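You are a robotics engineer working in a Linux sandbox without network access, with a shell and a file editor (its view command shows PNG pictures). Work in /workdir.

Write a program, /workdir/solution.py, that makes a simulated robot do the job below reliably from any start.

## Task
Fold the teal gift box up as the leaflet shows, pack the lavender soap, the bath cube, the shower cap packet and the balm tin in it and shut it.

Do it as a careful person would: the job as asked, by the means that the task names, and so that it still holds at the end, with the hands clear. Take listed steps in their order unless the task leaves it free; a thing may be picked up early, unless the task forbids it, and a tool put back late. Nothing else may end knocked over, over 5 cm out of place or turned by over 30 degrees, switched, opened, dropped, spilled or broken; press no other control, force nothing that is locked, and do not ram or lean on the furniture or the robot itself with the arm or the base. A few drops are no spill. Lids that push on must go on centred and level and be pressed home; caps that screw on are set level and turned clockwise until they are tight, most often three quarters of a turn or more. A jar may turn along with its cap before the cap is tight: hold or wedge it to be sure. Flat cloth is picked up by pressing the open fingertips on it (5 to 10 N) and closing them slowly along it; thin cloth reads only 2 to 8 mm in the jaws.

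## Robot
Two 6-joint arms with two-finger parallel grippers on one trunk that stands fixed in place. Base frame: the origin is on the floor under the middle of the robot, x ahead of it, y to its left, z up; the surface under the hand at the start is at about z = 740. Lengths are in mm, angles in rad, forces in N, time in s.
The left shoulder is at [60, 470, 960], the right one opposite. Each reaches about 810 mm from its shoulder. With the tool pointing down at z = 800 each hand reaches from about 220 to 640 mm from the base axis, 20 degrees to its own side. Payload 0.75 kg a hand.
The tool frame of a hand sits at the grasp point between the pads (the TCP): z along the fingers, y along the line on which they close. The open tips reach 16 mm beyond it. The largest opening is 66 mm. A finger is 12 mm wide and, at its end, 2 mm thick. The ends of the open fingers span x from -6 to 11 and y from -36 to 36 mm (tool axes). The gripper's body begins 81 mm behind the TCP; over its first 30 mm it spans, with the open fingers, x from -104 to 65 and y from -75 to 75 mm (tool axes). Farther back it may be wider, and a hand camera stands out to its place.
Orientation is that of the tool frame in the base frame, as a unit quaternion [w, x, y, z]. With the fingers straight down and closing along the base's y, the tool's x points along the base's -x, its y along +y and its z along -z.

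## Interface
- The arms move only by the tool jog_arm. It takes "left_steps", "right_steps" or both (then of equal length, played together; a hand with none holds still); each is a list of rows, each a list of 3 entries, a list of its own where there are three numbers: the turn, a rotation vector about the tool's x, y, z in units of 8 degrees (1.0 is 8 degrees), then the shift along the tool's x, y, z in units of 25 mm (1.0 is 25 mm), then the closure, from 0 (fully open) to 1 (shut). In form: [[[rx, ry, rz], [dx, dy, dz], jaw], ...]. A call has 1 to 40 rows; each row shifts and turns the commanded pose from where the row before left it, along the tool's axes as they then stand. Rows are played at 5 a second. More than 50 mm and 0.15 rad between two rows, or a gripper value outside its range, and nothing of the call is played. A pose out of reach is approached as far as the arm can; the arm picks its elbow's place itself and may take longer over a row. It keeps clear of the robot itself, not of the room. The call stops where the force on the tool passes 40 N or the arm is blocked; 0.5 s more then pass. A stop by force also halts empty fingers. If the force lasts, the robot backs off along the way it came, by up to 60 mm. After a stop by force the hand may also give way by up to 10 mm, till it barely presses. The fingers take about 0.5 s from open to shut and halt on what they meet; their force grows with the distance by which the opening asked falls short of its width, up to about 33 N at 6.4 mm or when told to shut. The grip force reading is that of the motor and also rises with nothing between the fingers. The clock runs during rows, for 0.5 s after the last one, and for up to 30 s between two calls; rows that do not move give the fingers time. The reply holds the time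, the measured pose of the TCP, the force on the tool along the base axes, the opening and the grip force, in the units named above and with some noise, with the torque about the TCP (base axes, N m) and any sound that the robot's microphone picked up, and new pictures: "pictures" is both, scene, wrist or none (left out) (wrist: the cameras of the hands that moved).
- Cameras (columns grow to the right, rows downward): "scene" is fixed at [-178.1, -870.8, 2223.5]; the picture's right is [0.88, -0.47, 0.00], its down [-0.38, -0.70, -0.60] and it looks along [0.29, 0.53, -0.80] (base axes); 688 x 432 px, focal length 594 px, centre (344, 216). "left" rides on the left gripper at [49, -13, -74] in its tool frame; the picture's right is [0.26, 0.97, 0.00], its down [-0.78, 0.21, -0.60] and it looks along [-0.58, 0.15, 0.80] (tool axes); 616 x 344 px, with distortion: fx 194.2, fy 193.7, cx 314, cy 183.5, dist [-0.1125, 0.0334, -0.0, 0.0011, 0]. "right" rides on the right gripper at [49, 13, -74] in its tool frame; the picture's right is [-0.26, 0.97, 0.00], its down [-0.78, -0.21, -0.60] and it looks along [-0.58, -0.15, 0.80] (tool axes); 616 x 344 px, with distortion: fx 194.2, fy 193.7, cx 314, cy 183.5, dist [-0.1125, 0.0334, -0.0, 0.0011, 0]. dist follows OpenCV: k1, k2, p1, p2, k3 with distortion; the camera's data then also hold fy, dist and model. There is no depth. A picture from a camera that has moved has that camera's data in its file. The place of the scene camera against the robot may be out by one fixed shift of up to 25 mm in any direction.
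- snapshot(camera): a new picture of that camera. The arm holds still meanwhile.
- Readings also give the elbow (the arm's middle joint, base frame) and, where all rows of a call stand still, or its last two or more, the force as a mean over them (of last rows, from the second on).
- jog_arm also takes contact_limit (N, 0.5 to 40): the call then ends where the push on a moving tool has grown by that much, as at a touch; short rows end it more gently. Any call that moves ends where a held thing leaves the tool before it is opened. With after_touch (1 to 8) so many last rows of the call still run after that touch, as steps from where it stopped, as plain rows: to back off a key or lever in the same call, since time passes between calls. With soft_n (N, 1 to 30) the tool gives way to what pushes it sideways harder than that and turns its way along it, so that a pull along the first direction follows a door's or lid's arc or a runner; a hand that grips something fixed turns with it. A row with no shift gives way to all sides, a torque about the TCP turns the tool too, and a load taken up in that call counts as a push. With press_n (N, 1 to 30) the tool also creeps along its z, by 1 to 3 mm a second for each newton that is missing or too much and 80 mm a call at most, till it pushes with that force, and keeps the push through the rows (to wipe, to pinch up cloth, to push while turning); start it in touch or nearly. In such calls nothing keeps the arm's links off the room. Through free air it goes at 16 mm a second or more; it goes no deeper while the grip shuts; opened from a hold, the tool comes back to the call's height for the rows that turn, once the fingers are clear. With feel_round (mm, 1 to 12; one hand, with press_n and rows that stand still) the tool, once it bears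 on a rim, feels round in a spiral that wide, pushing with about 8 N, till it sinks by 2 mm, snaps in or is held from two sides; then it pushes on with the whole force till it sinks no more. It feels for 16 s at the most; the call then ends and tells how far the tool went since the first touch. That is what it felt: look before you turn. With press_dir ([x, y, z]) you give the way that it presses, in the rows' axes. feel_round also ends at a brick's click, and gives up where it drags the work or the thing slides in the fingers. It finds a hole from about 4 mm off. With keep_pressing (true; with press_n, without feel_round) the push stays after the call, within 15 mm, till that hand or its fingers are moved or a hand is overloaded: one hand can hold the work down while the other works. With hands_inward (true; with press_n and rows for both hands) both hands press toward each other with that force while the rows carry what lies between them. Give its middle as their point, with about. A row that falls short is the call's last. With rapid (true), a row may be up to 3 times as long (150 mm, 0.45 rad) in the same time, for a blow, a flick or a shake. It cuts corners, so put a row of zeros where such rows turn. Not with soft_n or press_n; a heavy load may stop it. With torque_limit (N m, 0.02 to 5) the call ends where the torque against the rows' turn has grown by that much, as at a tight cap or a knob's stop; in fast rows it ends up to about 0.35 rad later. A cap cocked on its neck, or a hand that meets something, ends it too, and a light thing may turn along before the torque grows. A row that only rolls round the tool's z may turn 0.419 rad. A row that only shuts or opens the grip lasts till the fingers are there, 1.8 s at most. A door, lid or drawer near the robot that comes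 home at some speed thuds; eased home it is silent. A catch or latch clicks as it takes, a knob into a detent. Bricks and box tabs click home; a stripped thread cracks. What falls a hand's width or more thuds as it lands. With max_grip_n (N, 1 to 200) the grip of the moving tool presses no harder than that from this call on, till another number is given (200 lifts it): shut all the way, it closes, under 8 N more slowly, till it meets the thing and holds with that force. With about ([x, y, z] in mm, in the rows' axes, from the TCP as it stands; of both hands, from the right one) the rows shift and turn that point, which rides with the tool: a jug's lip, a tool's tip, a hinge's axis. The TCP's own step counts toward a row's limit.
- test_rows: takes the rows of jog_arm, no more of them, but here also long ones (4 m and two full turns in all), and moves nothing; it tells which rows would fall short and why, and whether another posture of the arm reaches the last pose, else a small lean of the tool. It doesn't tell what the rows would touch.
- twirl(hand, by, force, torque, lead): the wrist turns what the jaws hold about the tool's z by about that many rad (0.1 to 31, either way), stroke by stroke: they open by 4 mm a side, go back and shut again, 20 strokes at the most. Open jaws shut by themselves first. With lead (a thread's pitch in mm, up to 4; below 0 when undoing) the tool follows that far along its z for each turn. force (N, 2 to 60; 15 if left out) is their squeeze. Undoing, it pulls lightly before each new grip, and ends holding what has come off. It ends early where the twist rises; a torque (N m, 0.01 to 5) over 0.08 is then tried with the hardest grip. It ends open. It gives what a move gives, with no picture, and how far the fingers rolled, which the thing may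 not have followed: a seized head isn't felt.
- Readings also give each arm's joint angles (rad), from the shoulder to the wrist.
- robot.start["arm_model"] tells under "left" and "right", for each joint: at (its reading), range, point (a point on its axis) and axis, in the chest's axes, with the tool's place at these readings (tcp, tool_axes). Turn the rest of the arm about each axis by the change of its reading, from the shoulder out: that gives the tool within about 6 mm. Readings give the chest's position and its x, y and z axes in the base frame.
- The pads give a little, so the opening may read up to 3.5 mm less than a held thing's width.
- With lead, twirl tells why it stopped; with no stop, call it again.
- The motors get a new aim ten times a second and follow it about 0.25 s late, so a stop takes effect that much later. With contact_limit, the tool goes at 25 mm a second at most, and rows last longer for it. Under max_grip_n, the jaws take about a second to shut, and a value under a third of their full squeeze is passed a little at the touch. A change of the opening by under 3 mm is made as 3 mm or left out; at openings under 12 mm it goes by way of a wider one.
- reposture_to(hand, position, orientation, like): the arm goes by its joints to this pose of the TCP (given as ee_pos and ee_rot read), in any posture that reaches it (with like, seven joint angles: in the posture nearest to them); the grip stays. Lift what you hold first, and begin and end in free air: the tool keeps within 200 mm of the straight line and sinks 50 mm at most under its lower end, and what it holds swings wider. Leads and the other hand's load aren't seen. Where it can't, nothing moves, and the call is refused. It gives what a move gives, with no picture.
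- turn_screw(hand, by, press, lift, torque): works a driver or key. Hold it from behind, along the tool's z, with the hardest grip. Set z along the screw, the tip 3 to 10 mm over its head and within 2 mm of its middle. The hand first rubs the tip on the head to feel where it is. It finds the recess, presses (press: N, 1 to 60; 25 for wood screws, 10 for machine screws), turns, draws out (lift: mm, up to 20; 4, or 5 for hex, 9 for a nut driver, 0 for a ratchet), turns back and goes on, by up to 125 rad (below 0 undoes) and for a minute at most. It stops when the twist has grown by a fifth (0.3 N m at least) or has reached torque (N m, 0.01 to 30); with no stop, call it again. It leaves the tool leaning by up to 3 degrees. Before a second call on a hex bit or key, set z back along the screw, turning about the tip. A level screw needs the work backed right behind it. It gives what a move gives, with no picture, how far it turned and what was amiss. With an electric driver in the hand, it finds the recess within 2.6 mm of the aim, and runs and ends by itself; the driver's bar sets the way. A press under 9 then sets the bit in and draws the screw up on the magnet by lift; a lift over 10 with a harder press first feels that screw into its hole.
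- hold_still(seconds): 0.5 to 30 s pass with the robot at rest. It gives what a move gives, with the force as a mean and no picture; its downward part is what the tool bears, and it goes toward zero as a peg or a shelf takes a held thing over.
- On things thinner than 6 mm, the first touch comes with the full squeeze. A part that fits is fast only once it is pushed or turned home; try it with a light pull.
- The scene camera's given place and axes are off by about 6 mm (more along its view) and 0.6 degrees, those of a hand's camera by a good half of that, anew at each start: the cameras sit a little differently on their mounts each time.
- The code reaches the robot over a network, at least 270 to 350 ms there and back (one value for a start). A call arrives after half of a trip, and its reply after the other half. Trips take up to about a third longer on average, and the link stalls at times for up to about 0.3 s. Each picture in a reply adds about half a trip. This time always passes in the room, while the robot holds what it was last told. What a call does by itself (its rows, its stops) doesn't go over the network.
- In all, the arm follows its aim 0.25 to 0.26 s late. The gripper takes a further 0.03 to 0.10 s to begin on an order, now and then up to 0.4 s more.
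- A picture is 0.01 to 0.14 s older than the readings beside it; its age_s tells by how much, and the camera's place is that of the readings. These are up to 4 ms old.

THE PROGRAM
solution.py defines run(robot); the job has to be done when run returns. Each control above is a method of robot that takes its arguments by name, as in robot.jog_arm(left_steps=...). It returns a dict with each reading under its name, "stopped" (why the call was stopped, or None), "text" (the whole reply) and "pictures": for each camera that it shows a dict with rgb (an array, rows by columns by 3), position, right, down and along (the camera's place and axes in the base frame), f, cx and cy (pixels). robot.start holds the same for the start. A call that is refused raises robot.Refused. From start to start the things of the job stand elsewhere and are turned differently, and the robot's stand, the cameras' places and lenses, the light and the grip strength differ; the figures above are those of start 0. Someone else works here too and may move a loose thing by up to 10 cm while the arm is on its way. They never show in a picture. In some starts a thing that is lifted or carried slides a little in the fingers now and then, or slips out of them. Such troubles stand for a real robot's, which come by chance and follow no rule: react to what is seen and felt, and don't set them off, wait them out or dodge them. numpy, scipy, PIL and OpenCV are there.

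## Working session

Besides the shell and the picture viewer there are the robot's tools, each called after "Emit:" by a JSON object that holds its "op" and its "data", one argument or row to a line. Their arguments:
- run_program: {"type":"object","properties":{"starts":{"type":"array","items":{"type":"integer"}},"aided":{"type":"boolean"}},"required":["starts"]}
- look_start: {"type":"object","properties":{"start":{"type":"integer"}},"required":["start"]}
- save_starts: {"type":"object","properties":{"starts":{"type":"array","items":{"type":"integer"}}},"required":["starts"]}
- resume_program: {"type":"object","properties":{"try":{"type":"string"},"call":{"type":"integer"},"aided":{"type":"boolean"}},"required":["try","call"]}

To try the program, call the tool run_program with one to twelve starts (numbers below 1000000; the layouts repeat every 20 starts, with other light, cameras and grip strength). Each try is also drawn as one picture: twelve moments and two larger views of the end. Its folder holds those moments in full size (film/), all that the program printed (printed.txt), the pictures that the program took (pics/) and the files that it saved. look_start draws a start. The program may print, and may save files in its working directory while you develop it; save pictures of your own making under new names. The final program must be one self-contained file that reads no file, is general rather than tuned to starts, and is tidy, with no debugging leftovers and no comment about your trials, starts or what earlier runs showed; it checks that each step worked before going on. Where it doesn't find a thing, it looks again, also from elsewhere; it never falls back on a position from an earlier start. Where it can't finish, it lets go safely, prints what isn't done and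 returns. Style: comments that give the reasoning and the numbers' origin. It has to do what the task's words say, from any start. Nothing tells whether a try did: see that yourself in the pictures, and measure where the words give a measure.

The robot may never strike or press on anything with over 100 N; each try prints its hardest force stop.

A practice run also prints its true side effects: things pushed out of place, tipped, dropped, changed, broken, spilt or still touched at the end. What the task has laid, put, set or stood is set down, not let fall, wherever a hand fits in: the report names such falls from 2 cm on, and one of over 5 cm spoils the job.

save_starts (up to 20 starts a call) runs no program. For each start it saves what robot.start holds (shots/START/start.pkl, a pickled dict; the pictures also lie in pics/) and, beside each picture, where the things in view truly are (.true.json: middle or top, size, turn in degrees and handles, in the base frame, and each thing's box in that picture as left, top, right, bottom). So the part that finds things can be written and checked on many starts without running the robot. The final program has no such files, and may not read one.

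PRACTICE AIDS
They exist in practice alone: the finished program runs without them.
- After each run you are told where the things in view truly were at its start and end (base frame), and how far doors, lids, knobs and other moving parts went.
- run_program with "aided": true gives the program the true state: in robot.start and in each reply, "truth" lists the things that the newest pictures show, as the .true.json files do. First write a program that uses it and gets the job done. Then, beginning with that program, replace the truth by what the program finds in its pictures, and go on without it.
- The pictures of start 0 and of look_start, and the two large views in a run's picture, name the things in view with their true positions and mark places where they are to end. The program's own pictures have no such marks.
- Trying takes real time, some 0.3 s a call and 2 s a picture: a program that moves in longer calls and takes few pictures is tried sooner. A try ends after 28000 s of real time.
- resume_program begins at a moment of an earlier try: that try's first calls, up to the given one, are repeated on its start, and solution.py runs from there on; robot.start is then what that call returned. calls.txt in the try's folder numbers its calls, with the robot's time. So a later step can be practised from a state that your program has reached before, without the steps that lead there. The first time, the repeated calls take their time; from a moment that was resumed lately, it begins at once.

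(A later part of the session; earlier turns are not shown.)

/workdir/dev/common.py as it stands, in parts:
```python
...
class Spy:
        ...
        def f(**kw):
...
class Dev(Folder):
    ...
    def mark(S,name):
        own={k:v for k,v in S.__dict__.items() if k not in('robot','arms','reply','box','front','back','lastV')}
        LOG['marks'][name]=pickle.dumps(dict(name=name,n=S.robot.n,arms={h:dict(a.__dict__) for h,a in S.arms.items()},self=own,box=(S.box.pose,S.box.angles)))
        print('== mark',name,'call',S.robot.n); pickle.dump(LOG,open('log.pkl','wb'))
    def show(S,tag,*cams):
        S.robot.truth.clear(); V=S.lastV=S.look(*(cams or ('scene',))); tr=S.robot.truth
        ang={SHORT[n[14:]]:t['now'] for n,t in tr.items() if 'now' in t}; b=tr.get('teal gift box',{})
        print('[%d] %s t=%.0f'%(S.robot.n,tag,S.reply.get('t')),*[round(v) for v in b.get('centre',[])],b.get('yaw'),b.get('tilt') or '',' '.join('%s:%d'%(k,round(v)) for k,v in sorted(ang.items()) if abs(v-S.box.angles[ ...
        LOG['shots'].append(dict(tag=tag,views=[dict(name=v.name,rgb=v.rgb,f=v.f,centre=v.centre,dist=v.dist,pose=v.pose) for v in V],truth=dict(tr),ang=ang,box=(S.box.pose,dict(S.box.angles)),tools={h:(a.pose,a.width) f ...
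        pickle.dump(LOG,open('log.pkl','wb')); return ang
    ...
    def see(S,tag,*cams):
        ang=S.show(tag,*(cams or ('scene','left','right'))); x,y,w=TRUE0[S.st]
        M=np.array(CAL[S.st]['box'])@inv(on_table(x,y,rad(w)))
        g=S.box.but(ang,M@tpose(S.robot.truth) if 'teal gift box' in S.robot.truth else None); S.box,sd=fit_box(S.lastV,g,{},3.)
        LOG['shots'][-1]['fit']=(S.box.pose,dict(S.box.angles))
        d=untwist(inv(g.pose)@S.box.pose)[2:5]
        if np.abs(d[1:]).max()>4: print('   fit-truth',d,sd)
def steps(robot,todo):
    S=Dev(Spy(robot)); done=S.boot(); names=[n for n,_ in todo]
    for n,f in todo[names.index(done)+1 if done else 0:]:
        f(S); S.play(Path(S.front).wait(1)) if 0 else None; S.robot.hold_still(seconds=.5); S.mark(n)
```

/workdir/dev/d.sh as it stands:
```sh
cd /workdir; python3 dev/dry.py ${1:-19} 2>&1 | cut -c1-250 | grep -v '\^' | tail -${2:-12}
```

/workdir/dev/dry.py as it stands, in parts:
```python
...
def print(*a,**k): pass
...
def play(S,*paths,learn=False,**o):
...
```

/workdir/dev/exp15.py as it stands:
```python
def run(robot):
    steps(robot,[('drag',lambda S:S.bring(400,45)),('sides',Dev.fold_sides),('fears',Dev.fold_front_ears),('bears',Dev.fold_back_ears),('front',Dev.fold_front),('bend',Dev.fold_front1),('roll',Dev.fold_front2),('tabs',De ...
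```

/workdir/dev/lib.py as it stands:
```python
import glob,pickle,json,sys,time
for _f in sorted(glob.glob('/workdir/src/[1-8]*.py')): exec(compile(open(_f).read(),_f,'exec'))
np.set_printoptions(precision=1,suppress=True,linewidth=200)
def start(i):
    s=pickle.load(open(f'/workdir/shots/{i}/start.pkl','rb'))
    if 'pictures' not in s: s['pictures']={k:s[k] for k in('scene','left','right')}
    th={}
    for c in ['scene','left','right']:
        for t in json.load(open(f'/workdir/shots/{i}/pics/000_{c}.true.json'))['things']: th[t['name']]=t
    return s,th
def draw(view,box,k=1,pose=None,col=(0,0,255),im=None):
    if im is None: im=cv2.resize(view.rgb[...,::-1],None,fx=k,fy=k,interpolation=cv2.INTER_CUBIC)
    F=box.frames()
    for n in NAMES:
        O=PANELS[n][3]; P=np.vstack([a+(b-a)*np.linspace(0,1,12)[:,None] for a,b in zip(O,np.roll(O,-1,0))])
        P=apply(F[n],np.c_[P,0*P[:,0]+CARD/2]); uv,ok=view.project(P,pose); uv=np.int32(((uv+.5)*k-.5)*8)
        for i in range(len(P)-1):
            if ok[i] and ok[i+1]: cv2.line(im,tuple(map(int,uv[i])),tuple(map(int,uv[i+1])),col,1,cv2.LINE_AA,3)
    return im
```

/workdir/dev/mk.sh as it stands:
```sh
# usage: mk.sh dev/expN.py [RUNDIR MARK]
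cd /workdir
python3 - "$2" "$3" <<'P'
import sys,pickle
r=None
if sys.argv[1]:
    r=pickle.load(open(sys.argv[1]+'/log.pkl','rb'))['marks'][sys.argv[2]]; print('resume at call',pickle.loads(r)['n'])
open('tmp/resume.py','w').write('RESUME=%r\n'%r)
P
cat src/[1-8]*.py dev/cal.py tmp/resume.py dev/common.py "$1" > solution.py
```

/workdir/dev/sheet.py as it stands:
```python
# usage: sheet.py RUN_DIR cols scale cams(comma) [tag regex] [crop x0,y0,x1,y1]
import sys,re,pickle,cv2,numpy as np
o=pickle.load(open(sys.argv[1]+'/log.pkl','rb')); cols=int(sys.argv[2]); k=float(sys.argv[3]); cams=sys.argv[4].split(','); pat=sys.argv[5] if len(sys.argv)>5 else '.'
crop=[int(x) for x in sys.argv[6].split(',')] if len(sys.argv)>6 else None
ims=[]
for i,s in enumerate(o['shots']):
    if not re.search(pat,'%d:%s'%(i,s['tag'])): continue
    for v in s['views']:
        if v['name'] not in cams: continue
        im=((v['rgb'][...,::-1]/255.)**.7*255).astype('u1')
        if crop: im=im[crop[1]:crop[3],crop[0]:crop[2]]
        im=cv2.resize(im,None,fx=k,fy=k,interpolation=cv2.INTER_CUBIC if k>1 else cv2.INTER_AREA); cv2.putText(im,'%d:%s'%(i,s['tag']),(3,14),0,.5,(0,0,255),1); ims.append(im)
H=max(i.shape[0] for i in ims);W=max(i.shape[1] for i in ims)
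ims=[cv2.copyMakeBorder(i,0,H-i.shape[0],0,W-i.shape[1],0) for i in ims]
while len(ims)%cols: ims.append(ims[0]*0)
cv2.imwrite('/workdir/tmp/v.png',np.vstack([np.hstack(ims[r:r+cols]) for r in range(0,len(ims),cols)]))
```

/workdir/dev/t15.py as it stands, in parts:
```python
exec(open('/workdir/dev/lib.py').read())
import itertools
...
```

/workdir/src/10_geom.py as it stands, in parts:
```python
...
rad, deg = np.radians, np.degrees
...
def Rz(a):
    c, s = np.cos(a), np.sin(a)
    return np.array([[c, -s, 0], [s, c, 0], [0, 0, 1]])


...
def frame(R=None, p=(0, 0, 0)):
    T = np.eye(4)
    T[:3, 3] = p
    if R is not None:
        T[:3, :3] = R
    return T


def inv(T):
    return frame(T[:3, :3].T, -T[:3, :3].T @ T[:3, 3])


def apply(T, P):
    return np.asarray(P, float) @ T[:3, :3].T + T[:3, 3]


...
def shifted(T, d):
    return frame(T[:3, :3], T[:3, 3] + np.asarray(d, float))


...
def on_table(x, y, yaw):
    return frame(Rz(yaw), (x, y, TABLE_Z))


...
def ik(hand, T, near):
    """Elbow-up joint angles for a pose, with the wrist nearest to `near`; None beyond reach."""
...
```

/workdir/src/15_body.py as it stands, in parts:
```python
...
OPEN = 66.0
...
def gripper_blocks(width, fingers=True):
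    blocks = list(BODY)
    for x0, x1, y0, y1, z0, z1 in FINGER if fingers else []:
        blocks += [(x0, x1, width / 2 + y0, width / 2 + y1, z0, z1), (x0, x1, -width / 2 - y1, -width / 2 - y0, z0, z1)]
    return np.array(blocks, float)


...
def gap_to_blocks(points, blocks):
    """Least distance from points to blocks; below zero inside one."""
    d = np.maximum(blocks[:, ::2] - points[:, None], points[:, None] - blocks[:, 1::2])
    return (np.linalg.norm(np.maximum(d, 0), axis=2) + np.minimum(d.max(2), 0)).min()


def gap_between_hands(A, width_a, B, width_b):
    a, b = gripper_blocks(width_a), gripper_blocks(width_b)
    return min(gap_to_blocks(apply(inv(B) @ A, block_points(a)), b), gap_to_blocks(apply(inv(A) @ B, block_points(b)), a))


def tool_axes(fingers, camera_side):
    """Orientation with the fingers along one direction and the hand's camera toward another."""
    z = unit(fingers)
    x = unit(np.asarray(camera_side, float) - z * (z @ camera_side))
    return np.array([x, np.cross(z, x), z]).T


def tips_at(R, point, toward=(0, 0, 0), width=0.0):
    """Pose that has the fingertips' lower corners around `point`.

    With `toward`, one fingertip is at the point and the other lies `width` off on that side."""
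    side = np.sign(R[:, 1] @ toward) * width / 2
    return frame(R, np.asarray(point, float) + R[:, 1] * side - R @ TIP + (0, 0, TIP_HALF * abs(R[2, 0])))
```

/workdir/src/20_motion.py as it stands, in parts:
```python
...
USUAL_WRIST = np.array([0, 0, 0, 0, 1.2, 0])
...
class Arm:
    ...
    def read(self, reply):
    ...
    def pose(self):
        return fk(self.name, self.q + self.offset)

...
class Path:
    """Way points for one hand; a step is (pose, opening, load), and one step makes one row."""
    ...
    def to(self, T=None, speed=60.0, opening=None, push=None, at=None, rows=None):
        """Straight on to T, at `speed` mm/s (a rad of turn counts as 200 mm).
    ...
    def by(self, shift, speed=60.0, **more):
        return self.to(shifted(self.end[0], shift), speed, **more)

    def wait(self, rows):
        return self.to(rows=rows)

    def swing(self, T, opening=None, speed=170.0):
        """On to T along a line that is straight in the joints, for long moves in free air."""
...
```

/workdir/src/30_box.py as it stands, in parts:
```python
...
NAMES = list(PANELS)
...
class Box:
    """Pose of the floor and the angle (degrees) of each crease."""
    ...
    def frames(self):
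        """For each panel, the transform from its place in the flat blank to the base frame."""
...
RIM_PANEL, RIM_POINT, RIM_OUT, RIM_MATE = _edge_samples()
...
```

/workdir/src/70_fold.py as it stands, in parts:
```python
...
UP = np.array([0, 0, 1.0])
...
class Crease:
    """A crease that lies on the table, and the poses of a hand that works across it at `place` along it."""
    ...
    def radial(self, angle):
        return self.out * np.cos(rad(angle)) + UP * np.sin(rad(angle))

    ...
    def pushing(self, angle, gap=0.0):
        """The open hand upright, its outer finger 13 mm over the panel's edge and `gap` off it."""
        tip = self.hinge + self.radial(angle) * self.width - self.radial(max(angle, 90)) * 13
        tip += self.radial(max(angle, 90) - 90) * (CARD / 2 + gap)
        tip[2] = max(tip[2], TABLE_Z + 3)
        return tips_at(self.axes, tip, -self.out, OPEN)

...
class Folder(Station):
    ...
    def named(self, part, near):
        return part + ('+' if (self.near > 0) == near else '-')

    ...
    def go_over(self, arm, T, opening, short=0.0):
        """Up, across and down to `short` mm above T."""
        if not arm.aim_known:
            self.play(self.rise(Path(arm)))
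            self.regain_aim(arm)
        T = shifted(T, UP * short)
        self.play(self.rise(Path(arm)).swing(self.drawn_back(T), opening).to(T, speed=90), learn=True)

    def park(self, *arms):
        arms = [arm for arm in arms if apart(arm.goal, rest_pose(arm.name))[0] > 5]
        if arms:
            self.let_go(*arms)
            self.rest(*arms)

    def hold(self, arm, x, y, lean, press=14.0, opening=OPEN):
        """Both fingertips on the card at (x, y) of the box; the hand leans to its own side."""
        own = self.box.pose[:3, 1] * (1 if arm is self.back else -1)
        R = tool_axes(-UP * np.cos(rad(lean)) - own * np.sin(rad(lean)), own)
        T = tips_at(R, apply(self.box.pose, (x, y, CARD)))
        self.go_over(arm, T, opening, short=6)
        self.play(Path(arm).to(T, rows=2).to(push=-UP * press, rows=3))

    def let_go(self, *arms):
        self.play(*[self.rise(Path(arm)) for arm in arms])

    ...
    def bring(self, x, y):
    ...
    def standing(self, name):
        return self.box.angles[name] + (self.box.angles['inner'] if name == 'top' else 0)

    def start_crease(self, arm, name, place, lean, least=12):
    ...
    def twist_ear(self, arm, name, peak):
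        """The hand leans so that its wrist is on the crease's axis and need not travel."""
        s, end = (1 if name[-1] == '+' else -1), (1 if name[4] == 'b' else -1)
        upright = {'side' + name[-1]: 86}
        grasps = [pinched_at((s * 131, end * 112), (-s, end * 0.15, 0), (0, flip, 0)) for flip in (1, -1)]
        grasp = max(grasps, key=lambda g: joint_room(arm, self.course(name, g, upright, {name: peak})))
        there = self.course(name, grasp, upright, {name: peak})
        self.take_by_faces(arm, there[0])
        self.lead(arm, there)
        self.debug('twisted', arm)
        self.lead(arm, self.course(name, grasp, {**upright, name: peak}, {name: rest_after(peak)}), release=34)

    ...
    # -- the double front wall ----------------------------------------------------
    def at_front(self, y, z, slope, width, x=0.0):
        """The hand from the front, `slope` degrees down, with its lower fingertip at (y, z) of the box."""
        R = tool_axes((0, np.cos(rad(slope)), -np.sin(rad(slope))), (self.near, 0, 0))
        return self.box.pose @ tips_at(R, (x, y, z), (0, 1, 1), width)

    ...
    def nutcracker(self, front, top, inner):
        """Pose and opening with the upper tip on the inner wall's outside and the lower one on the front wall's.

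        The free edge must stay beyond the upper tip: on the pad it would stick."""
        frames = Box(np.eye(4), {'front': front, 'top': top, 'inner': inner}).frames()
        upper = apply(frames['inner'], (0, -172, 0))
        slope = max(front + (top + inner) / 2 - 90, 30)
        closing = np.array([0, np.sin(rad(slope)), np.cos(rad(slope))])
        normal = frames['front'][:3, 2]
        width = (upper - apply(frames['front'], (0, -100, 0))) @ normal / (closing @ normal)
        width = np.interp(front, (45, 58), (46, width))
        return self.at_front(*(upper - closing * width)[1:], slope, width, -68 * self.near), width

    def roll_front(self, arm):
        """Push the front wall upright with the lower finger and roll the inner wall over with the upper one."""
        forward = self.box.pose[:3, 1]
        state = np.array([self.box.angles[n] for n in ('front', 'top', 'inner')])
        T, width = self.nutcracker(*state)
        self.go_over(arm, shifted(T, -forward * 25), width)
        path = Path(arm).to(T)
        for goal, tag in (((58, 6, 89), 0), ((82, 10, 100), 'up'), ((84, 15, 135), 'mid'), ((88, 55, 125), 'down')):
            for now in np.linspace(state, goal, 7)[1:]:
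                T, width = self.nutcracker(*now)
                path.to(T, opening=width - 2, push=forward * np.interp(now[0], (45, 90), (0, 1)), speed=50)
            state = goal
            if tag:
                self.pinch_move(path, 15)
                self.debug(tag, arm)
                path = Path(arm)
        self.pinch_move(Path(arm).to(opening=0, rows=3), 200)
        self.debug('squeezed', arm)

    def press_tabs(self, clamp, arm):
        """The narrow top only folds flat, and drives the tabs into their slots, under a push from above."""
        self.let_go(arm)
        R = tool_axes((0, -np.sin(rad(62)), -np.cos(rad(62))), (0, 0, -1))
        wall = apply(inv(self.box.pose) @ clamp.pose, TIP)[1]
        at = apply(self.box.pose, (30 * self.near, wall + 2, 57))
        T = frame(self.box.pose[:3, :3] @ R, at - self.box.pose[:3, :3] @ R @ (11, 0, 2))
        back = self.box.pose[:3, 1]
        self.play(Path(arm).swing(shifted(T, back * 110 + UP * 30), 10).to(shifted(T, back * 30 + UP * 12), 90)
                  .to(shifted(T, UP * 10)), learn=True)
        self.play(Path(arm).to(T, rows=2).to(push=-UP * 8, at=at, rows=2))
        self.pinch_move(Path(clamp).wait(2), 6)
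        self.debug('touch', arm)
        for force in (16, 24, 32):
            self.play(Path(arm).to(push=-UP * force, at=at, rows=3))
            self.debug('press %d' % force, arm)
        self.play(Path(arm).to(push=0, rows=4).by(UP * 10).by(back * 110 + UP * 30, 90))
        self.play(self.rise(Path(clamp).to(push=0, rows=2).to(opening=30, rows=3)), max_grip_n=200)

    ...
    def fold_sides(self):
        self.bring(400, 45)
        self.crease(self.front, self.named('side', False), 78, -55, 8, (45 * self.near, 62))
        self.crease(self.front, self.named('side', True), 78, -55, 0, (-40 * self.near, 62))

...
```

```bash
cd /workdir && cat > dev/t16.py <<'E'
exec(open('/workdir/dev/lib.py').read())
box=Box(on_table(392,36,np.pi),{'side+':90,'side-':90,'front':90,'ear_b+':90,'ear_b-':90}); F=box.frames()
C=lambda x:box.pose@tips_at(tool_axes((0,0,-1),(1,0,0)),(x,-77,20))
pts=np.vstack([apply(F[n],RIM_POINT[RIM_PANEL==NAMES.index(n)]) for n in('side+','side-','ear_b+','ear_b-')])
for lean in (50,56,62):
  for turn in (0,15,30):
    for cx,px in((-68,30),(-68,50),(-55,60)):
        R=Rz(rad(turn))@tool_axes((0,-np.sin(rad(lean)),-np.cos(rad(lean))),(0,0,-1))
        out=[]
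        for d in((0,0,0),(0,0,12),(0,50,15)):
            T=box.pose@frame(R,np.array([px,-75,57])+d-R@(11,0,2)); q=ik('right',T,USUAL_WRIST)
            out+=[gap_between_hands(T,10,C(cx),6),gap_to_blocks(apply(inv(T),pts),gripper_blocks(10)),q[4]*100]
        print(lean,turn,cx,px,np.round(out))
E
python3 dev/t16.py
```

```text
50 0 -68 30 [-10.  32.  51. -10.  36.  52.  11.  25.  52.]
50 0 -68 50 [ 7. 13. 47.  9. 21. 48. 20. 23. 48.]
50 0 -55 60 [ 7.  5. 45.  7. 16. 46. 19. 19. 47.]
50 15 -68 30 [-17.  37.  80. -14.  46.  81.  -2.  30.  79.]
50 15 -68 50 [-9. 24. 75. -5. 28. 76.  2. 24. 75.]
50 15 -55 60 [-11.  14.  73.  -8.  21.  74.  -1.  23.  73.]
50 30 -68 30 [-17.  43. 112. -14.  52. 113. -11.  42. 107.]
50 30 -68 50 [-16.  30. 106. -14.  34. 107. -12.  32. 102.]
50 30 -55 60 [-17.  20. 103. -16.  25. 104. -12.  25. 100.]
56 0 -68 30 [-10.  27.  51. -10.  32.  51.  16.  17.  55.]
56 0 -68 50 [ 10.  11.  48.  10.  14.  48.  26.  16. -53.]
56 0 -55 60 [  7.   1.  47.   7.   9.  47.  23.  12. -52.]
56 15 -68 30 [-13.  30.  79. -13.  42.  80.   4.  21.  81.]
56 15 -68 50 [-5. 23. 76. -7. 26. 76.  4. 14. 78.]
56 15 -55 60 [ -6.  13.  74. -10.  18.  74.   4.  14.  76.]
56 30 -68 30 [-15.  35. 112. -13.  45. 112.  -7.  35. 109.]
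56 30 -68 50 [-16.  30. 106. -14.  34. 107.  -6.  24. 105.]
56 30 -55 60 [-15.  21. 103. -13.  25. 104.  -6.  19. 103.]
62 0 -68 30 [-10.  19. -56. -10.  31. -56.  18.   9. -63.]
62 0 -68 50 [ 10.  11. -55.  10.  11. -54.  29.   9. -61.]
62 0 -55 60 [  7.   1. -54.   7.   1. -53.  27.   4. -61.]
62 15 -68 30 [-16.  24.  82. -15.  34.  83.  10.  13.  86.]
62 15 -68 50 [ -9.  19.  79. -11.  25.  79.  10.   7.  83.]
62 15 -55 60 [-10.  13.  78. -11.  16.  78.  10.   6.  82.]
62 30 -68 30 [-16.  29. 113. -15.  38. 114. -12.  24. 113.]
62 30 -68 50 [-14.  28. 108. -13.  34. 109.  -7.  16. 109.]
62 30 -55 60 [-16.  21. 106. -13.  25. 107. -10.  12. 107.]
```

```bash
cd /workdir && python3 - <<'E'
s=open('src/70_fold.py').read()
s=s.replace("def at_front(self, y, z, slope, width, x=0.0):","def at_front(self, y, z, slope, width, x=0.0, slant=0.0):")
s=s.replace("R = tool_axes((0, np.cos(rad(slope)), -np.sin(rad(slope))), (self.near, 0, 0))","R = tool_axes((slant, np.cos(rad(slope)), -np.sin(rad(slope))), (self.near, 0, 0))")
s=s.replace("slope, width, -68 * self.near), width","slope, width, -66 * self.near, 0.21 * self.near), width")
s=s.replace("(0, -np.sin(rad(62)), -np.cos(rad(62)))","(0, -np.sin(rad(54)), -np.cos(rad(54)))").replace("(30 * self.near, wall + 2, 57)","(42 * self.near, wall + 2, 57)")
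s=s.replace("swing(shifted(T, back * 110 + UP * 30), 10)","swing(shifted(T, back * 100 + UP * 45), 10)").replace(".by(back * 110 + UP * 30, 90))",".by(back * 100 + UP * 35, 90))")
open('src/70_fold.py','w').write(s)
E
sh dev/mk.sh dev/exp15.py && sh dev/d.sh 19 2;  sh dev/mk.sh dev/exp15.py runs/026_start19 bend
```

```text
roll plat 135  | table 20 pinch_move:942 | leaf 21 pinch_move:942 | reach 48  | joint 273  | q4 490  | card 18 pinch_move:942 inner | hands 57 
tabs plat 93  | table 28  | leaf 38  | reach 43  | joint 252  | q4 438  | card 21 press_tabs:1135 ear_b+ | hands 16 press_tabs:1137
resume at call 195
```

Emit:
{"op": "resume_program", "data": {
  "try": "runs/026_start19",
  "call": 195,
  "aided": true
}}

```text
start 19: the program crashed; ended at 539 s after 26 calls; force stops 1, the hardest at 49 N; side effects: guest box front is still touched; guest box roll is still touched; guest box inner is still touched; picture: runs/028_start19/film.png
truly, at the start (base frame, mm): teal gift box middle [440.0, 63.0, 741.0], turned -177.0 degrees; lavender soap middle [318.0, 325.0, 751.0], turned -116.0 degrees; teal gift box inside top [440.0, 62.0, 742.0], turned -177.0 degrees; bath cube middle [569.0, -326.0, 752.0], turned -103.0 degrees; shower cap packet middle [528.0, -432.0, 749.0], turned -101.0 degrees; balm tin middle [582.0, 297.0, 750.0], turned -24.0 degrees; teal gift box right lid wing middle [340.0, -155.0, 741.0], turned to 0.0 degrees (shut 90.0, open 0.0); teal gift box wall top middle [432.0, 197.0, 741.0], turned to -0.0 degrees (shut 90.0, open 0.0); teal gift box right front ear middle [312.0, 162.0, 741.0], turned to -0.0 degrees (shut 90.0, open 0.0); teal gift box front wall middle [434.0, 168.0, 741.0], turned to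 -0.0 degrees (shut 90.0, open 0.0); teal gift box inner wall middle [430.0, 224.0, 741.0], turned to -0.0 degrees (shut 90.0, open 0.0); teal gift box lid middle [452.0, -145.0, 741.0], turned to 0.0 degrees (shut 90.0, open 0.0); teal gift box lid flap middle [458.0, -242.0, 741.0], turned to 0.0 degrees (shut 90.0, open 0.0); teal gift box right back ear middle [325.0, -49.0, 741.0], turned to 0.0 degrees (shut 90.0, open 0.0); teal gift box right side middle [318.0, 56.0, 741.0], turned to 0.0 degrees (shut 90.0, open 0.0); teal gift box back wall middle [446.0, -43.0, 741.0], turned to -0.0 degrees (shut 90.0, open 0.0)
truly, at the end (base frame, mm): teal gift box middle [393.0, 33.0, 741.0], turned -180.0 degrees; lavender soap middle [318.0, 325.0, 751.0], turned -116.0 degrees; teal gift box inside top [393.0, 32.0, 742.0], turned -180.0 degrees; balm tin middle [582.0, 297.0, 750.0], turned -24.0 degrees; teal gift box left front ear middle [461.0, 107.0, 768.0], turned to 98.1 degrees (shut 90.0, open 0.0); teal gift box wall top middle [392.0, 112.0, 795.0], turned to 6.3 degrees (shut 90.0, open 0.0); teal gift box right front ear middle [324.0, 100.0, 766.0], turned to 110.4 degrees (shut 90.0, open 0.0); teal gift box inner wall middle [392.0, 88.0, 788.0], turned to 104.3 degrees (shut 90.0, open 0.0); teal gift box front wall middle [392.0, 112.0, 767.0], turned to 90.8 degrees (shut 90.0, open 0.0); teal gift box left side middle [490.0, 34.0, 767.0], turned to 86.7 degrees (shut 90.0, open 0.0); teal gift box right side middle [297.0, 32.0, 767.0], turned to 91.6 degrees (shut 90.0, open 0.0); teal gift box left back ear middle [463.0, -43.0, 768.0], turned to 90.7 degrees (shut 90.0, open 0.0); teal gift box right back ear middle [326.0, -46.0, 766.0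], turned to 87.7 degrees (shut 90.0, open 0.0); teal gift box back wall middle [393.0, -73.0, 741.0], turned to 0.0 degrees (shut 90.0, open 0.0); teal gift box left lid wing middle [507.0, -178.0, 741.0], turned to 0.6 degrees (shut 90.0, open 0.0); teal gift box lid middle [394.0, -175.0, 741.0], turned to -0.0 degrees (shut 90.0, open 0.0)
truly, parts that move: teal gift box right lid wing turns from 90 (shut) to 0 (open) degrees: 0 at the start, 0 to 0.3 on the way, 0.3 at the end; teal gift box wall top turns from 90 (shut) to 0 (open) degrees: -0 at the start, -2.9 to 13 on the way, 6.3 at the end; teal gift box right front ear turns from 90 (shut) to 0 (open) degrees: -0 at the start, -0 to 118.3 on the way, 110.4 at the end; teal gift box front wall turns from 90 (shut) to 0 (open) degrees: -0 at the start, -0 to 92 on the way, 90.8 at the end; teal gift box inner wall turns from 90 (shut) to 0 (open) degrees: -0 at the start, -0 to 111.5 on the way, 104.3 at the end; teal gift box lid turns from 90 (shut) to 0 (open) degrees: 0 at the start, -0.1 to 0 on the way, -0 at the end; teal gift box lid flap turns from 90 (shut) to 0 (open) degrees: 0 at the start, 0 to 0.3 on the way, 0.3 at the end; teal gift box right back ear turns from 90 (shut) to 0 (open) degrees: 0 at the start, 0 to 87.8 on the way, 87.7 at the end
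 8.  12.] w 30 [204] mid t=502 390 38 741 -180.0  ear_f+:118 front:92 inner:87 side+:83 side-:83 top:5
    l err [  1.6 -15.8  32.5] F [ 4. -3. 20.] w 27 [206] down t=506 390 38 741 180.0  ear_f+:118 front:92 inner:93 side+:86 side-:84 top:4
    l err [  2.2 -12.2  31.7] F [-16.  14.  20.] w 19 [208] squeezed t=518 390 37 741 180.0  ear_f+:116 front:91 inner:106 side+:90 side-:86 top:-3
== mark roll call 209
    r err [-1.5  2.3  6.1] F [ 1.  0. 10.] w 10 [214] touch t=531 392 35 741 180.0  ear_f+:112 ear_f-:98 front:91 inner:107 side+:92 side-:87
    r err [-2.4  1.8  6. ] F [ 7. 14. 12.] w 9 [216] press 16 t=534 392 35 741 180.0  ear_f+:112 ear_f-:99 front:91 inner:102 side+:92 side-:87 top:8
    r err [-3.4 -0.3  6.3] F [ 3. 13. 24.] w 8 [218] press 24 t=537 392 34 741 -180.0  ear_f+:112 ear_f-:99 inner:97 side+:92 side-:87 top:13
   STOP 219 stopped in row 4 (right hand): the force on the tool passed its limit at 49 N (the reading
Traceback (most recent call last):
  File "solution.py", line 1246, in run
    steps(robot,[('drag',lambda S:S.bring(400,45)),('sides',Dev.fold_sides),('fears',Dev.fold_front_ears),('bears',Dev.fold_back_ears),('front',Dev.fold_front),('bend',Dev.fold_front1),('roll',Dev.fold_front2),('tabs',Dev.fold_front3)])
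    ~~~~~^^^^^^^^^^^^^^^^^^^^^^^^^^^^^^^^^^^^^^^^^^^^^^^^^^^^^^^^^^^^^^^^^^^^^^^^^^^^^^^^^^^^^^^^^^^^^^^^^^^^^^^^^^^^^^^^^^^^^^^^^^^^^^^^^^^^^^^^^^^^^^^^^^^^^^^^^^^^^^^^^^^^^^^^^^^^^^^^^^^^^^^^^^^^^^^^^^^^^^^^^^^^^^^^^^^^^^^^^^^^^^^^^^^
  File "solution.py", line 1244, in steps
    f(S); S.play(Path(S.front).wait(1)) if 0 else None; S.robot.hold_still(seconds=.5); S.mark(n)
    ~^^^
  File "solution.py", line 1184, in fold_front3
    self.press_tabs(self.front, self.back)
    ~~~~~~~~~~~~~~~^^^^^^^^^^^^^^^^^^^^^^^
  File "solution.py", line 1141, in press_tabs
    self.play(Path(arm).to(push=-UP * force, at=at, rows=3))
    ~~~~~~~~~^^^^^^^^^^^^^^^^^^^^^^^^^^^^^^^^^^^^^^^^^^^^^^^
  File "solution.py", line 388, in play
    raise Stopped('a move was cut short: %s' % (self.reply['stopped'] or 'out of reach'))
<run_path>.Stopped: a move was cut short: stopped in row 4 (right hand): the force on the tool passed its limit at 49 N (the readings are from after the stop); the commanded pose is now the measured one
```

```bash
cd /workdir && head -3 runs/028_start19/printed.txt; python3 dev/sheet.py runs/028_start19 2 0.9 left,right 'up|mid|squeezed|touch'
```

```text
    l err [ 0.8 -3.9  6.9] F [ 6. -0.  2.] w 40 [202] up t=497 390 38 741 -180.0  ear_f-:103 front:92 inner:85 side+:82 top:5
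    l err [  1.5 -10.2  23.8] F [-11.   8.  12.] w 30 [204] mid t=502 390 38 741 -180.0  ear_f+:118 front:92 inner:87 side+:83 side-:83 top:5
    l err [  1.6 -15.8  32.5] F [ 4. -3. 20.] w 27 [206] down t=506 390 38 741 180.0  ear_f+:118 front:92 inner:93 side+:86 side-:84 top:4
```

View /workdir/tmp/v.png

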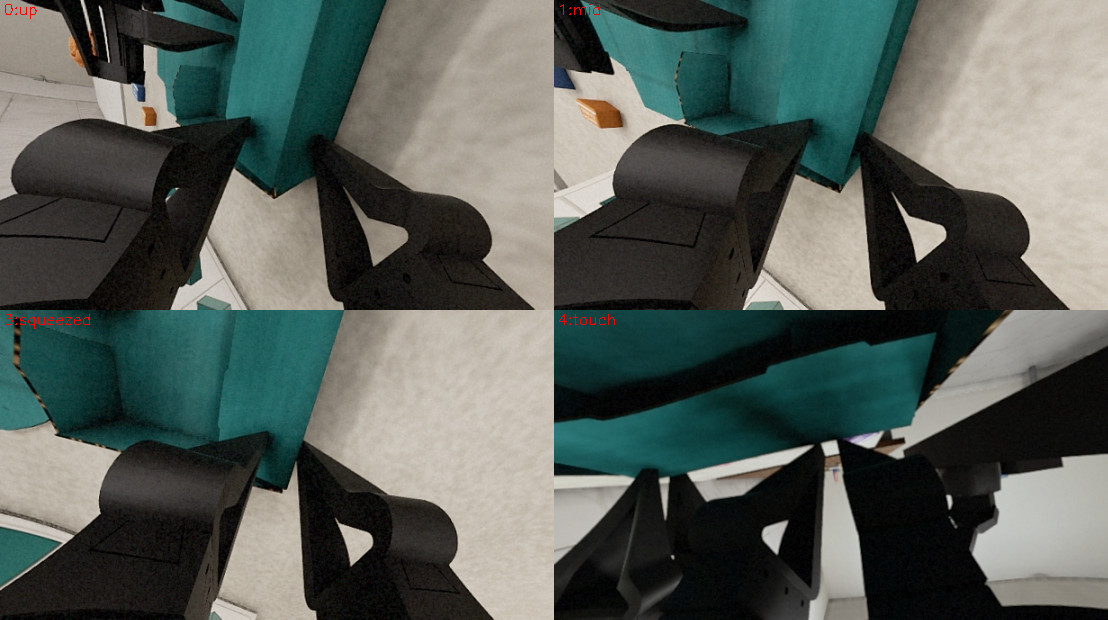

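```bash
cd /workdir
python3 - <<'E'
s=open('src/70_fold.py').read()
s=s.replace("(((58, 6, 89), 0), ((82, 10, 100), 'up'), ((84, 15, 135), 'mid'), ((88, 55, 125), 'down'))","(((58, 6, 84), 0), ((70, 6, 78), 0), ((83, 6, 68), 'up'), ((84, 8, 105), 'level'), ((86, 15, 135), 'mid'), ((89, 55, 125), 'down'))")
s=s.replace("np.linspace(state, goal, 7)[1:]","np.linspace(state, goal, 6)[1:]")
s=s.replace("path.to(T, opening=width - 2, push=forward * np.interp(now[0], (45, 90), (0, 1)), speed=50)","path.to(T, opening=width - 1, speed=50)")
s=s.replace("for force in (16, 24, 32):","for force in (16, 22, 27):")
open('src/70_fold.py','w').write(s)
s=open('dev/common.py').read()
s=s.replace("        f(S); S.play(Path(S.front).wait(1)) if 0 else None; S.robot.hold_still(seconds=.5); S.mark(n)","""        try: f(S)
        except (Failed,robot.Refused) as e:
            print('FAILED',n,repr(e)[:200]); S.show('failed','scene','left','right'); return
        S.robot.hold_still(seconds=.5); S.mark(n)""")
open('dev/common.py','w').write(s)
E
sh dev/mk.sh dev/exp15.py && sh dev/d.sh 19 2;  sh dev/mk.sh dev/exp15.py runs/026_start19 bend
```

```text
roll plat 135  | table 25 pinch_move:942 | leaf 23 pinch_move:942 | reach 45  | joint 262  | q4 490  | card 18 pinch_move:942 inner | hands 56 
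tabs plat 93  | table 28  | leaf 39  | reach 40  | joint 265  | q4 441  | card 21 press_tabs:1135 ear_b+ | hands 14 press_tabs:1137
resume at call 195
```

Emit:
{"op": "resume_program", "data": {
  "try": "runs/026_start19",
  "call": 195,
  "aided": true
}}

```text
start 19: the program ran to its end; ended at 544 s after 35 calls; force stops 0; side effects: none; picture: runs/029_start19/film.png
truly, at the start (base frame, mm): teal gift box middle [440.0, 63.0, 741.0], turned -177.0 degrees; lavender soap middle [318.0, 325.0, 751.0], turned -116.0 degrees; teal gift box inside top [440.0, 62.0, 742.0], turned -177.0 degrees; bath cube middle [569.0, -326.0, 752.0], turned -103.0 degrees; shower cap packet middle [528.0, -432.0, 749.0], turned -101.0 degrees; balm tin middle [582.0, 297.0, 750.0], turned -24.0 degrees; teal gift box right lid wing middle [340.0, -155.0, 741.0], turned to 0.0 degrees (shut 90.0, open 0.0); teal gift box wall top middle [432.0, 197.0, 741.0], turned to -0.0 degrees (shut 90.0, open 0.0); teal gift box right front ear middle [312.0, 162.0, 741.0], turned to -0.0 degrees (shut 90.0, open 0.0); teal gift box front wall middle [434.0, 168.0, 741.0], turned to -0.0 degrees (shut 90.0, open 0.0); teal gift box inner wall middle [430.0, 224.0, 741.0], turned to -0.0 degrees (shut 90.0, open 0.0); teal gift box lid middle [452.0, -145.0, 741.0], turned to 0.0 degrees (shut 90.0, open 0.0); teal gift box lid flap middle [458.0, -242.0, 741.0], turned to 0.0 degrees (shut 90.0, open 0.0); teal gift box right back ear middle [325.0, -49.0, 741.0], turned to 0.0 degrees (shut 90.0, open 0.0); teal gift box right side middle [318.0, 56.0, 741.0], turned to 0.0 degrees (shut 90.0, open 0.0); teal gift box back wall middle [446.0, -43.0, 741.0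], turned to -0.0 degrees (shut 90.0, open 0.0)
truly, at the end (base frame, mm): teal gift box middle [396.0, 37.0, 741.0], turned -179.0 degrees; lavender soap middle [318.0, 325.0, 751.0], turned -116.0 degrees; teal gift box inside top [396.0, 35.0, 742.0], turned -179.0 degrees; bath cube middle [569.0, -326.0, 752.0], turned -103.0 degrees; shower cap packet middle [528.0, -432.0, 749.0], turned -101.0 degrees; balm tin middle [582.0, 297.0, 750.0], turned -24.0 degrees; teal gift box inner wall middle [394.0, 133.0, 804.0], turned to 82.7 degrees (shut 90.0, open 0.0); teal gift box left front ear middle [465.0, 117.0, 771.0], turned to 85.6 degrees (shut 90.0, open 0.0); teal gift box wall top middle [394.0, 150.0, 784.0], turned to 1.4 degrees (shut 90.0, open 0.0); teal gift box right back ear middle [322.0, -43.0, 772.0], turned to 87.5 degrees (shut 90.0, open 0.0); teal gift box right side middle [294.0, 35.0, 766.0], turned to 77.4 degrees (shut 90.0, open 0.0); teal gift box front wall middle [394.0, 132.0, 762.0], turned to 51.8 degrees (shut 90.0, open 0.0); teal gift box left side middle [495.0, 38.0, 767.0], turned to 82.0 degrees (shut 90.0, open 0.0); teal gift box right front ear middle [322.0, 115.0, 773.0], turned to 86.2 degrees (shut 90.0, open 0.0); teal gift box left back ear middle [469.0, -39.0, 770.0], turned to 90.5 degrees (shut 90.0, open 0.0); teal gift box back wall middle [397.0, -69.0, 741.0], turned to -0.0 degrees (shut 90.0, open 0.0)
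truly, parts that move: teal gift box right lid wing turns from 90 (shut) to 0 (open) degrees: 0 at the start, 0 to 0.3 on the way, 0.3 at the end; teal gift box wall top turns from 90 (shut) to 0 (open) degrees: -0 at the start, -0 to 11.7 on the way, 1.4 at the end; teal gift box right front ear turns from 90 (shut) to 0 (open) degrees: -0 at the start, -0 to 108.5 on the way, 86.2 at the end; teal gift box front wall turns from 90 (shut) to 0 (open) degrees: -0 at the start, -0 to 91.3 on the way, 51.8 at the end; teal gift box inner wall turns from 90 (shut) to 0 (open) degrees: -0 at the start, -0 to 137.7 on the way, 82.7 at the end; teal gift box lid turns from 90 (shut) to 0 (open) degrees: 0 at the start, -0.2 to 0 on the way, 0 at the end; teal gift box lid flap turns from 90 (shut) to 0 (open) degrees: 0 at the start, 0 to 0.3 on the way, 0.3 at the end; teal gift box right back ear turns from 90 (shut) to 0 (open) degrees: 0 at the start, 0 to 87.8 on the way, 87.5 at the end
    l err [1.6 1.4 1.1] F [-1.  2. -0.] w 59 [202] up t=497 390 39 741 -180.0  front:77 inner:75 top:3
   STOP 203 stopped in row 11 (left hand): the held thing left the tool; the commanded pose is now the
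    l err [0. 0. 0.] F [-2.  2.  1.] w 39 [204] level t=501 390 39 741 -180.0  ear_f-:96 front:91 inner:81 side+:80 top:4
    l err [ 4.2 -8.3 25.3] F [-1. -1.  6.] w 28 [206] mid t=505 391 38 741 179.0  ear_f+:108 front:91 inner:92 side+:84 side-:82
    l err [  4.8 -11.8  31.9] F [ 3. -4. 13.] w 20 [208] down t=510 392 38 741 179.0  ear_f+:108 front:91 inner:103 side+:88 side-:84
    l err [ 6.4 -8.2 29.8] F [-1.  0. 11.] w 8 [210] squeezed t=512 393 36 741 179.0  ear_f+:90 front:90 inner:128 side+:86 side-:86 top:9
== mark roll call 211
    r err [ 3.3  3.5 10.5] F [ 2.  4. -1.] w 10 [216] touch t=525 394 35 741 179.0  ear_f+:90 inner:135 side+:88 side-:88 top:9
    r err [1.7 0.7 5.1] F [ 6. 12.  4.] w 9 [218] press 16 t=528 394 35 741 180.0  ear_f+:90 inner:136 side+:88 side-:88 top:9
    r err [ 1.1 -1.   5.2] F [ 1.  6. 11.] w 9 [220] press 22 t=531 395 33 741 -180.0  ear_f+:90 inner:136 side+:88 side-:88 top:11
    r err [ 0.5 -1.4  5.3] F [ 4. 10. 13.] w 9 [222] press 27 t=533 395 33 741 -179.0  ear_f+:90 inner:136 side+:88 side-:88 top:12
[227] rolled t=541 396 37 741 -179.0  front:52 inner:83
== mark tabs call 228
```

```bash
cd /workdir
python3 - <<'E'
s=open('src/70_fold.py').read()
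s=s.replace("self.named('side', False), 78,","self.named('side', False), 88,").replace("self.named('side', True), 78,","self.named('side', True), 88,")
s=s.replace("upright = {'side' + name[-1]: 86}","upright = {'side' + name[-1]: 88}")
open('src/70_fold.py','w').write(s)
E
sh dev/mk.sh dev/exp15.py && sh dev/d.sh 19 8;  sh dev/mk.sh dev/exp15.py runs/024_start19 drag
```

```text
drag plat 141  | table 54  | leaf 99  | reach 129  | joint 451  | q4 535  | card 53  | hands 77 
sides plat 22 lift_from_flat:954 | table 28  | leaf 32  | reach 26  | joint 94 lift_from_flat:954 | q4 429  | card 17 hold:904 ear_b- | hands 17 sweep:983
fears plat 52  | table 28  | leaf 39  | reach 28  | joint 270  | q4 520  | card 17 go_over:890 ear_b- | hands 40 
bears plat 40  | table 28  | leaf 54  | reach 21 go_over:890 | joint 227  | q4 494  | card 39  | hands 40 
front plat 86  | table 28  | leaf 116  | reach 82  | joint 292  | q4 490  | card 17 pinch_move:942 ear_f+ | hands 19 pinch_move:942
bend plat 123  | table 26  | leaf 139  | reach 32  | joint 75 lead:1037 | q4 403  | card 16 lead:1037 side+ | hands 185 
roll plat 135  | table 25 pinch_move:942 | leaf 23 pinch_move:942 | reach 45  | joint 262  | q4 490  | card 18 pinch_move:942 inner | hands 56 
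tabs plat 93  | table 28  | leaf 39  | reach 40  | joint 265  | q4 441  | card 21 press_tabs:1137 side+ | hands 14 press_tabs:1137
resume at call 15
```

Emit:
{"op": "resume_program", "data": {
  "try": "runs/024_start19",
  "call": 15,
  "aided": true
}}

```text
start 19: the program ran to its end; ended at 251 s after 101 calls; force stops 0; side effects: guest box back is still touched; picture: runs/030_start19/film.png
truly, at the start (base frame, mm): teal gift box middle [440.0, 63.0, 741.0], turned -177.0 degrees; lavender soap middle [318.0, 325.0, 751.0], turned -116.0 degrees; teal gift box inside top [440.0, 62.0, 742.0], turned -177.0 degrees; bath cube middle [569.0, -326.0, 752.0], turned -103.0 degrees; shower cap packet middle [528.0, -432.0, 749.0], turned -101.0 degrees; balm tin middle [582.0, 297.0, 750.0], turned -24.0 degrees; teal gift box right lid wing middle [340.0, -155.0, 741.0], turned to 0.0 degrees (shut 90.0, open 0.0); teal gift box wall top middle [432.0, 197.0, 741.0], turned to -0.0 degrees (shut 90.0, open 0.0); teal gift box right front ear middle [312.0, 162.0, 741.0], turned to -0.0 degrees (shut 90.0, open 0.0); teal gift box front wall middle [434.0, 168.0, 741.0], turned to -0.0 degrees (shut 90.0, open 0.0); teal gift box inner wall middle [430.0, 224.0, 741.0], turned to -0.0 degrees (shut 90.0, open 0.0); teal gift box lid middle [452.0, -145.0, 741.0], turned to 0.0 degrees (shut 90.0, open 0.0); teal gift box lid flap middle [458.0, -242.0, 741.0], turned to 0.0 degrees (shut 90.0, open 0.0); teal gift box right back ear middle [325.0, -49.0, 741.0], turned to 0.0 degrees (shut 90.0, open 0.0); teal gift box right side middle [318.0, 56.0, 741.0], turned to 0.0 degrees (shut 90.0, open 0.0); teal gift box back wall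 middle [446.0, -43.0, 741.0], turned to -0.0 degrees (shut 90.0, open 0.0)
truly, at the end (base frame, mm): teal gift box middle [411.0, 52.0, 741.0], turned -180.0 degrees; lavender soap middle [318.0, 325.0, 751.0], turned -116.0 degrees; teal gift box inside top [411.0, 51.0, 742.0], turned -180.0 degrees; bath cube middle [569.0, -326.0, 752.0], turned -103.0 degrees; balm tin middle [582.0, 297.0, 750.0], turned -24.0 degrees; teal gift box back wall middle [412.0, -54.0, 741.0], turned to -0.1 degrees (shut 90.0, open 0.0); teal gift box left front ear middle [479.0, 130.0, 769.0], turned to 90.1 degrees (shut 90.0, open 0.0); teal gift box lid middle [412.0, -155.0, 741.0], turned to 0.5 degrees (shut 90.0, open 0.0); teal gift box left side middle [509.0, 53.0, 767.0], turned to 86.2 degrees (shut 90.0, open 0.0); teal gift box left back ear middle [516.0, -52.0, 766.0], turned to -14.4 degrees (shut 90.0, open 0.0); teal gift box right back ear middle [298.0, -47.0, 767.0], turned to -39.0 degrees (shut 90.0, open 0.0); teal gift box front wall middle [411.0, 158.0, 741.0], turned to -0.1 degrees (shut 90.0, open 0.0); teal gift box wall top middle [411.0, 186.0, 741.0], turned to -0.0 degrees (shut 90.0, open 0.0); teal gift box right lid wing middle [299.0, -160.0, 742.0], turned to 0.5 degrees (shut 90.0, open 0.0); teal gift box left lid wing middle [525.0, -159.0, 742.0], turned to 0.2 degrees (shut 90.0, open 0.0); teal gift box inner wall middle [410.0, 214.0, 741.0], turned to -0.0 degrees (shut 90.0, open 0.0)
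truly, parts that move: teal gift box right lid wing turns from 90 (shut) to 0 (open) degrees: 0 at the start, 0 to 0.5 on the way, 0.5 at the end; teal gift box wall top turns from 90 (shut) to 0 (open) degrees: -0 at the start, -0 to -0 on the way, -0 at the end; teal gift box right front ear turns from 90 (shut) to 0 (open) degrees: -0 at the start, -74.5 to 0.2 on the way, -37.1 at the end; teal gift box front wall turns from 90 (shut) to 0 (open) degrees: -0 at the start, -0.1 to 0.3 on the way, -0.1 at the end; teal gift box inner wall turns from 90 (shut) to 0 (open) degrees: -0 at the start, -0 to -0 on the way, -0 at the end; teal gift box lid turns from 90 (shut) to 0 (open) degrees: 0 at the start, -0.2 to 0.7 on the way, 0.5 at the end; teal gift box lid flap turns from 90 (shut) to 0 (open) degrees: 0 at the start, 0 to 0.3 on the way, 0.3 at the end; teal gift box right back ear turns from 90 (shut) to 0 (open) degrees: 0 at the start, -77.8 to 0.3 on the way, -39 at the end
   catch cmd -2.1 roll -1.4 w 59.3
[25] pinched t=55 404 55 741 -180.0  side-:3
   catch cmd -0.5 roll -0.1 w 59.3
[34] pinched t=73 405 59 741 180.0  side-:5
   catch cmd -0.7 roll -0.4 w 59.3
[45] pinched t=95 406 59 741 -178.0  side-:19
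    l err [-0.5 -4.2  7.3] F [0. 0. 5.] w 66 [50] peak t=112 404 57 741 -177.0  ear_b-:-21 ear_f-:-21 side-:147
[54] swept t=116 404 57 741 -177.0  ear_b-:-7 ear_f-:-7 side-:79
    l err [-0.7 -4.7  9.5] F [-2.  2.  6.] w 66 [57] peak t=125 404 57 741 -177.0  ear_b-:-35 ear_f-:-35 side-:152
[61] swept t=129 404 57 741 -177.0  ear_b-:-14 ear_f-:-14 side-:86
   catch cmd -1.5 roll -1.6 w 59.3
[74] pinched t=158 407 58 741 -179.0  side+:16
    l err [4.  3.1 5. ] F [-10.  11.   6.] w 66 [79] peak t=176 411 51 741 180.0  ear_b+:-42 ear_f+:-42 side+:154
[83] swept t=180 411 51 741 180.0  ear_b+:-18 ear_f+:-18 side+:82
    l err [4.4 4.2 2.5] F [-6.  9.  6.] w 66 [86] peak t=188 411 50 741 180.0  ear_b+:-78 ear_f+:-74 side+:163
[90] swept t=192 411 50 741 180.0  ear_b+:-39 ear_f+:-37 side+:91
== mark sides call 91
   grip 1.0
    l err [ 3.4  6.6 -0.1] F [12. -5.  4.] w 3 [99] twisted t=225 414 51 741 179.0  ear_f-:152 side-:84
[103] ear t=230 411 53 741 -180.0  ear_f-:84
   grip 1.0
    l err [-4.  -1.4 -3.8] F [10. -9.  1.] w 3 [107] twisted t=242 412 52 741 -180.0  ear_f-:156 side-:82
[111] ear t=248 411 52 741 -180.0  ear_f-:90
FAILED fears Failed('the left hand cannot reach [297. 147. 851.]')
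[114] failed t=248 411 52 741 -180.0
```

```bash
cd /workdir
cat > dev/exp16.py <<'E'
def t(S):
    arm=S.front
    for near,held,lean in ((True,-40,0),(False,45,8)):
        name=S.named('side',near); S.park(S.back); S.start_crease(arm,name,-55,lean); S.hold(S.back,held*S.near,62,40)
        c=Crease(S.box,name,arm,-55,lean); S.go_over(arm,c.pushing(S.standing(name),9),OPEN)
        def go(a0,a1,f):
            path=Path(arm)
            for a in np.linspace(a0,a1,int(abs(a1-a0)/9)+2): path.to(c.pushing(a),push=c.radial(max(a,90)+90)*f*(1+a/90),speed=45)
            S.play(path)
        a=S.standing(name)
        for k in range(5):
            go(a,143,1)
            if not near: S.robot.hold_still(seconds=(.5,5,15,30,30)[k])
            S.show('peak',arm.name); go(143,55,0); a=55; S.show('rest',arm.name)
        S.robot.hold_still(seconds=30); S.show('rest later',arm.name)
        S.let_go(arm); S.see('x')
def run(robot):
    steps(robot,[('drag',lambda S:S.bring(400,45)),('t',t)])
E
sh dev/mk.sh dev/exp16.py runs/024_start19 drag
```

```text
resume at call 15
```

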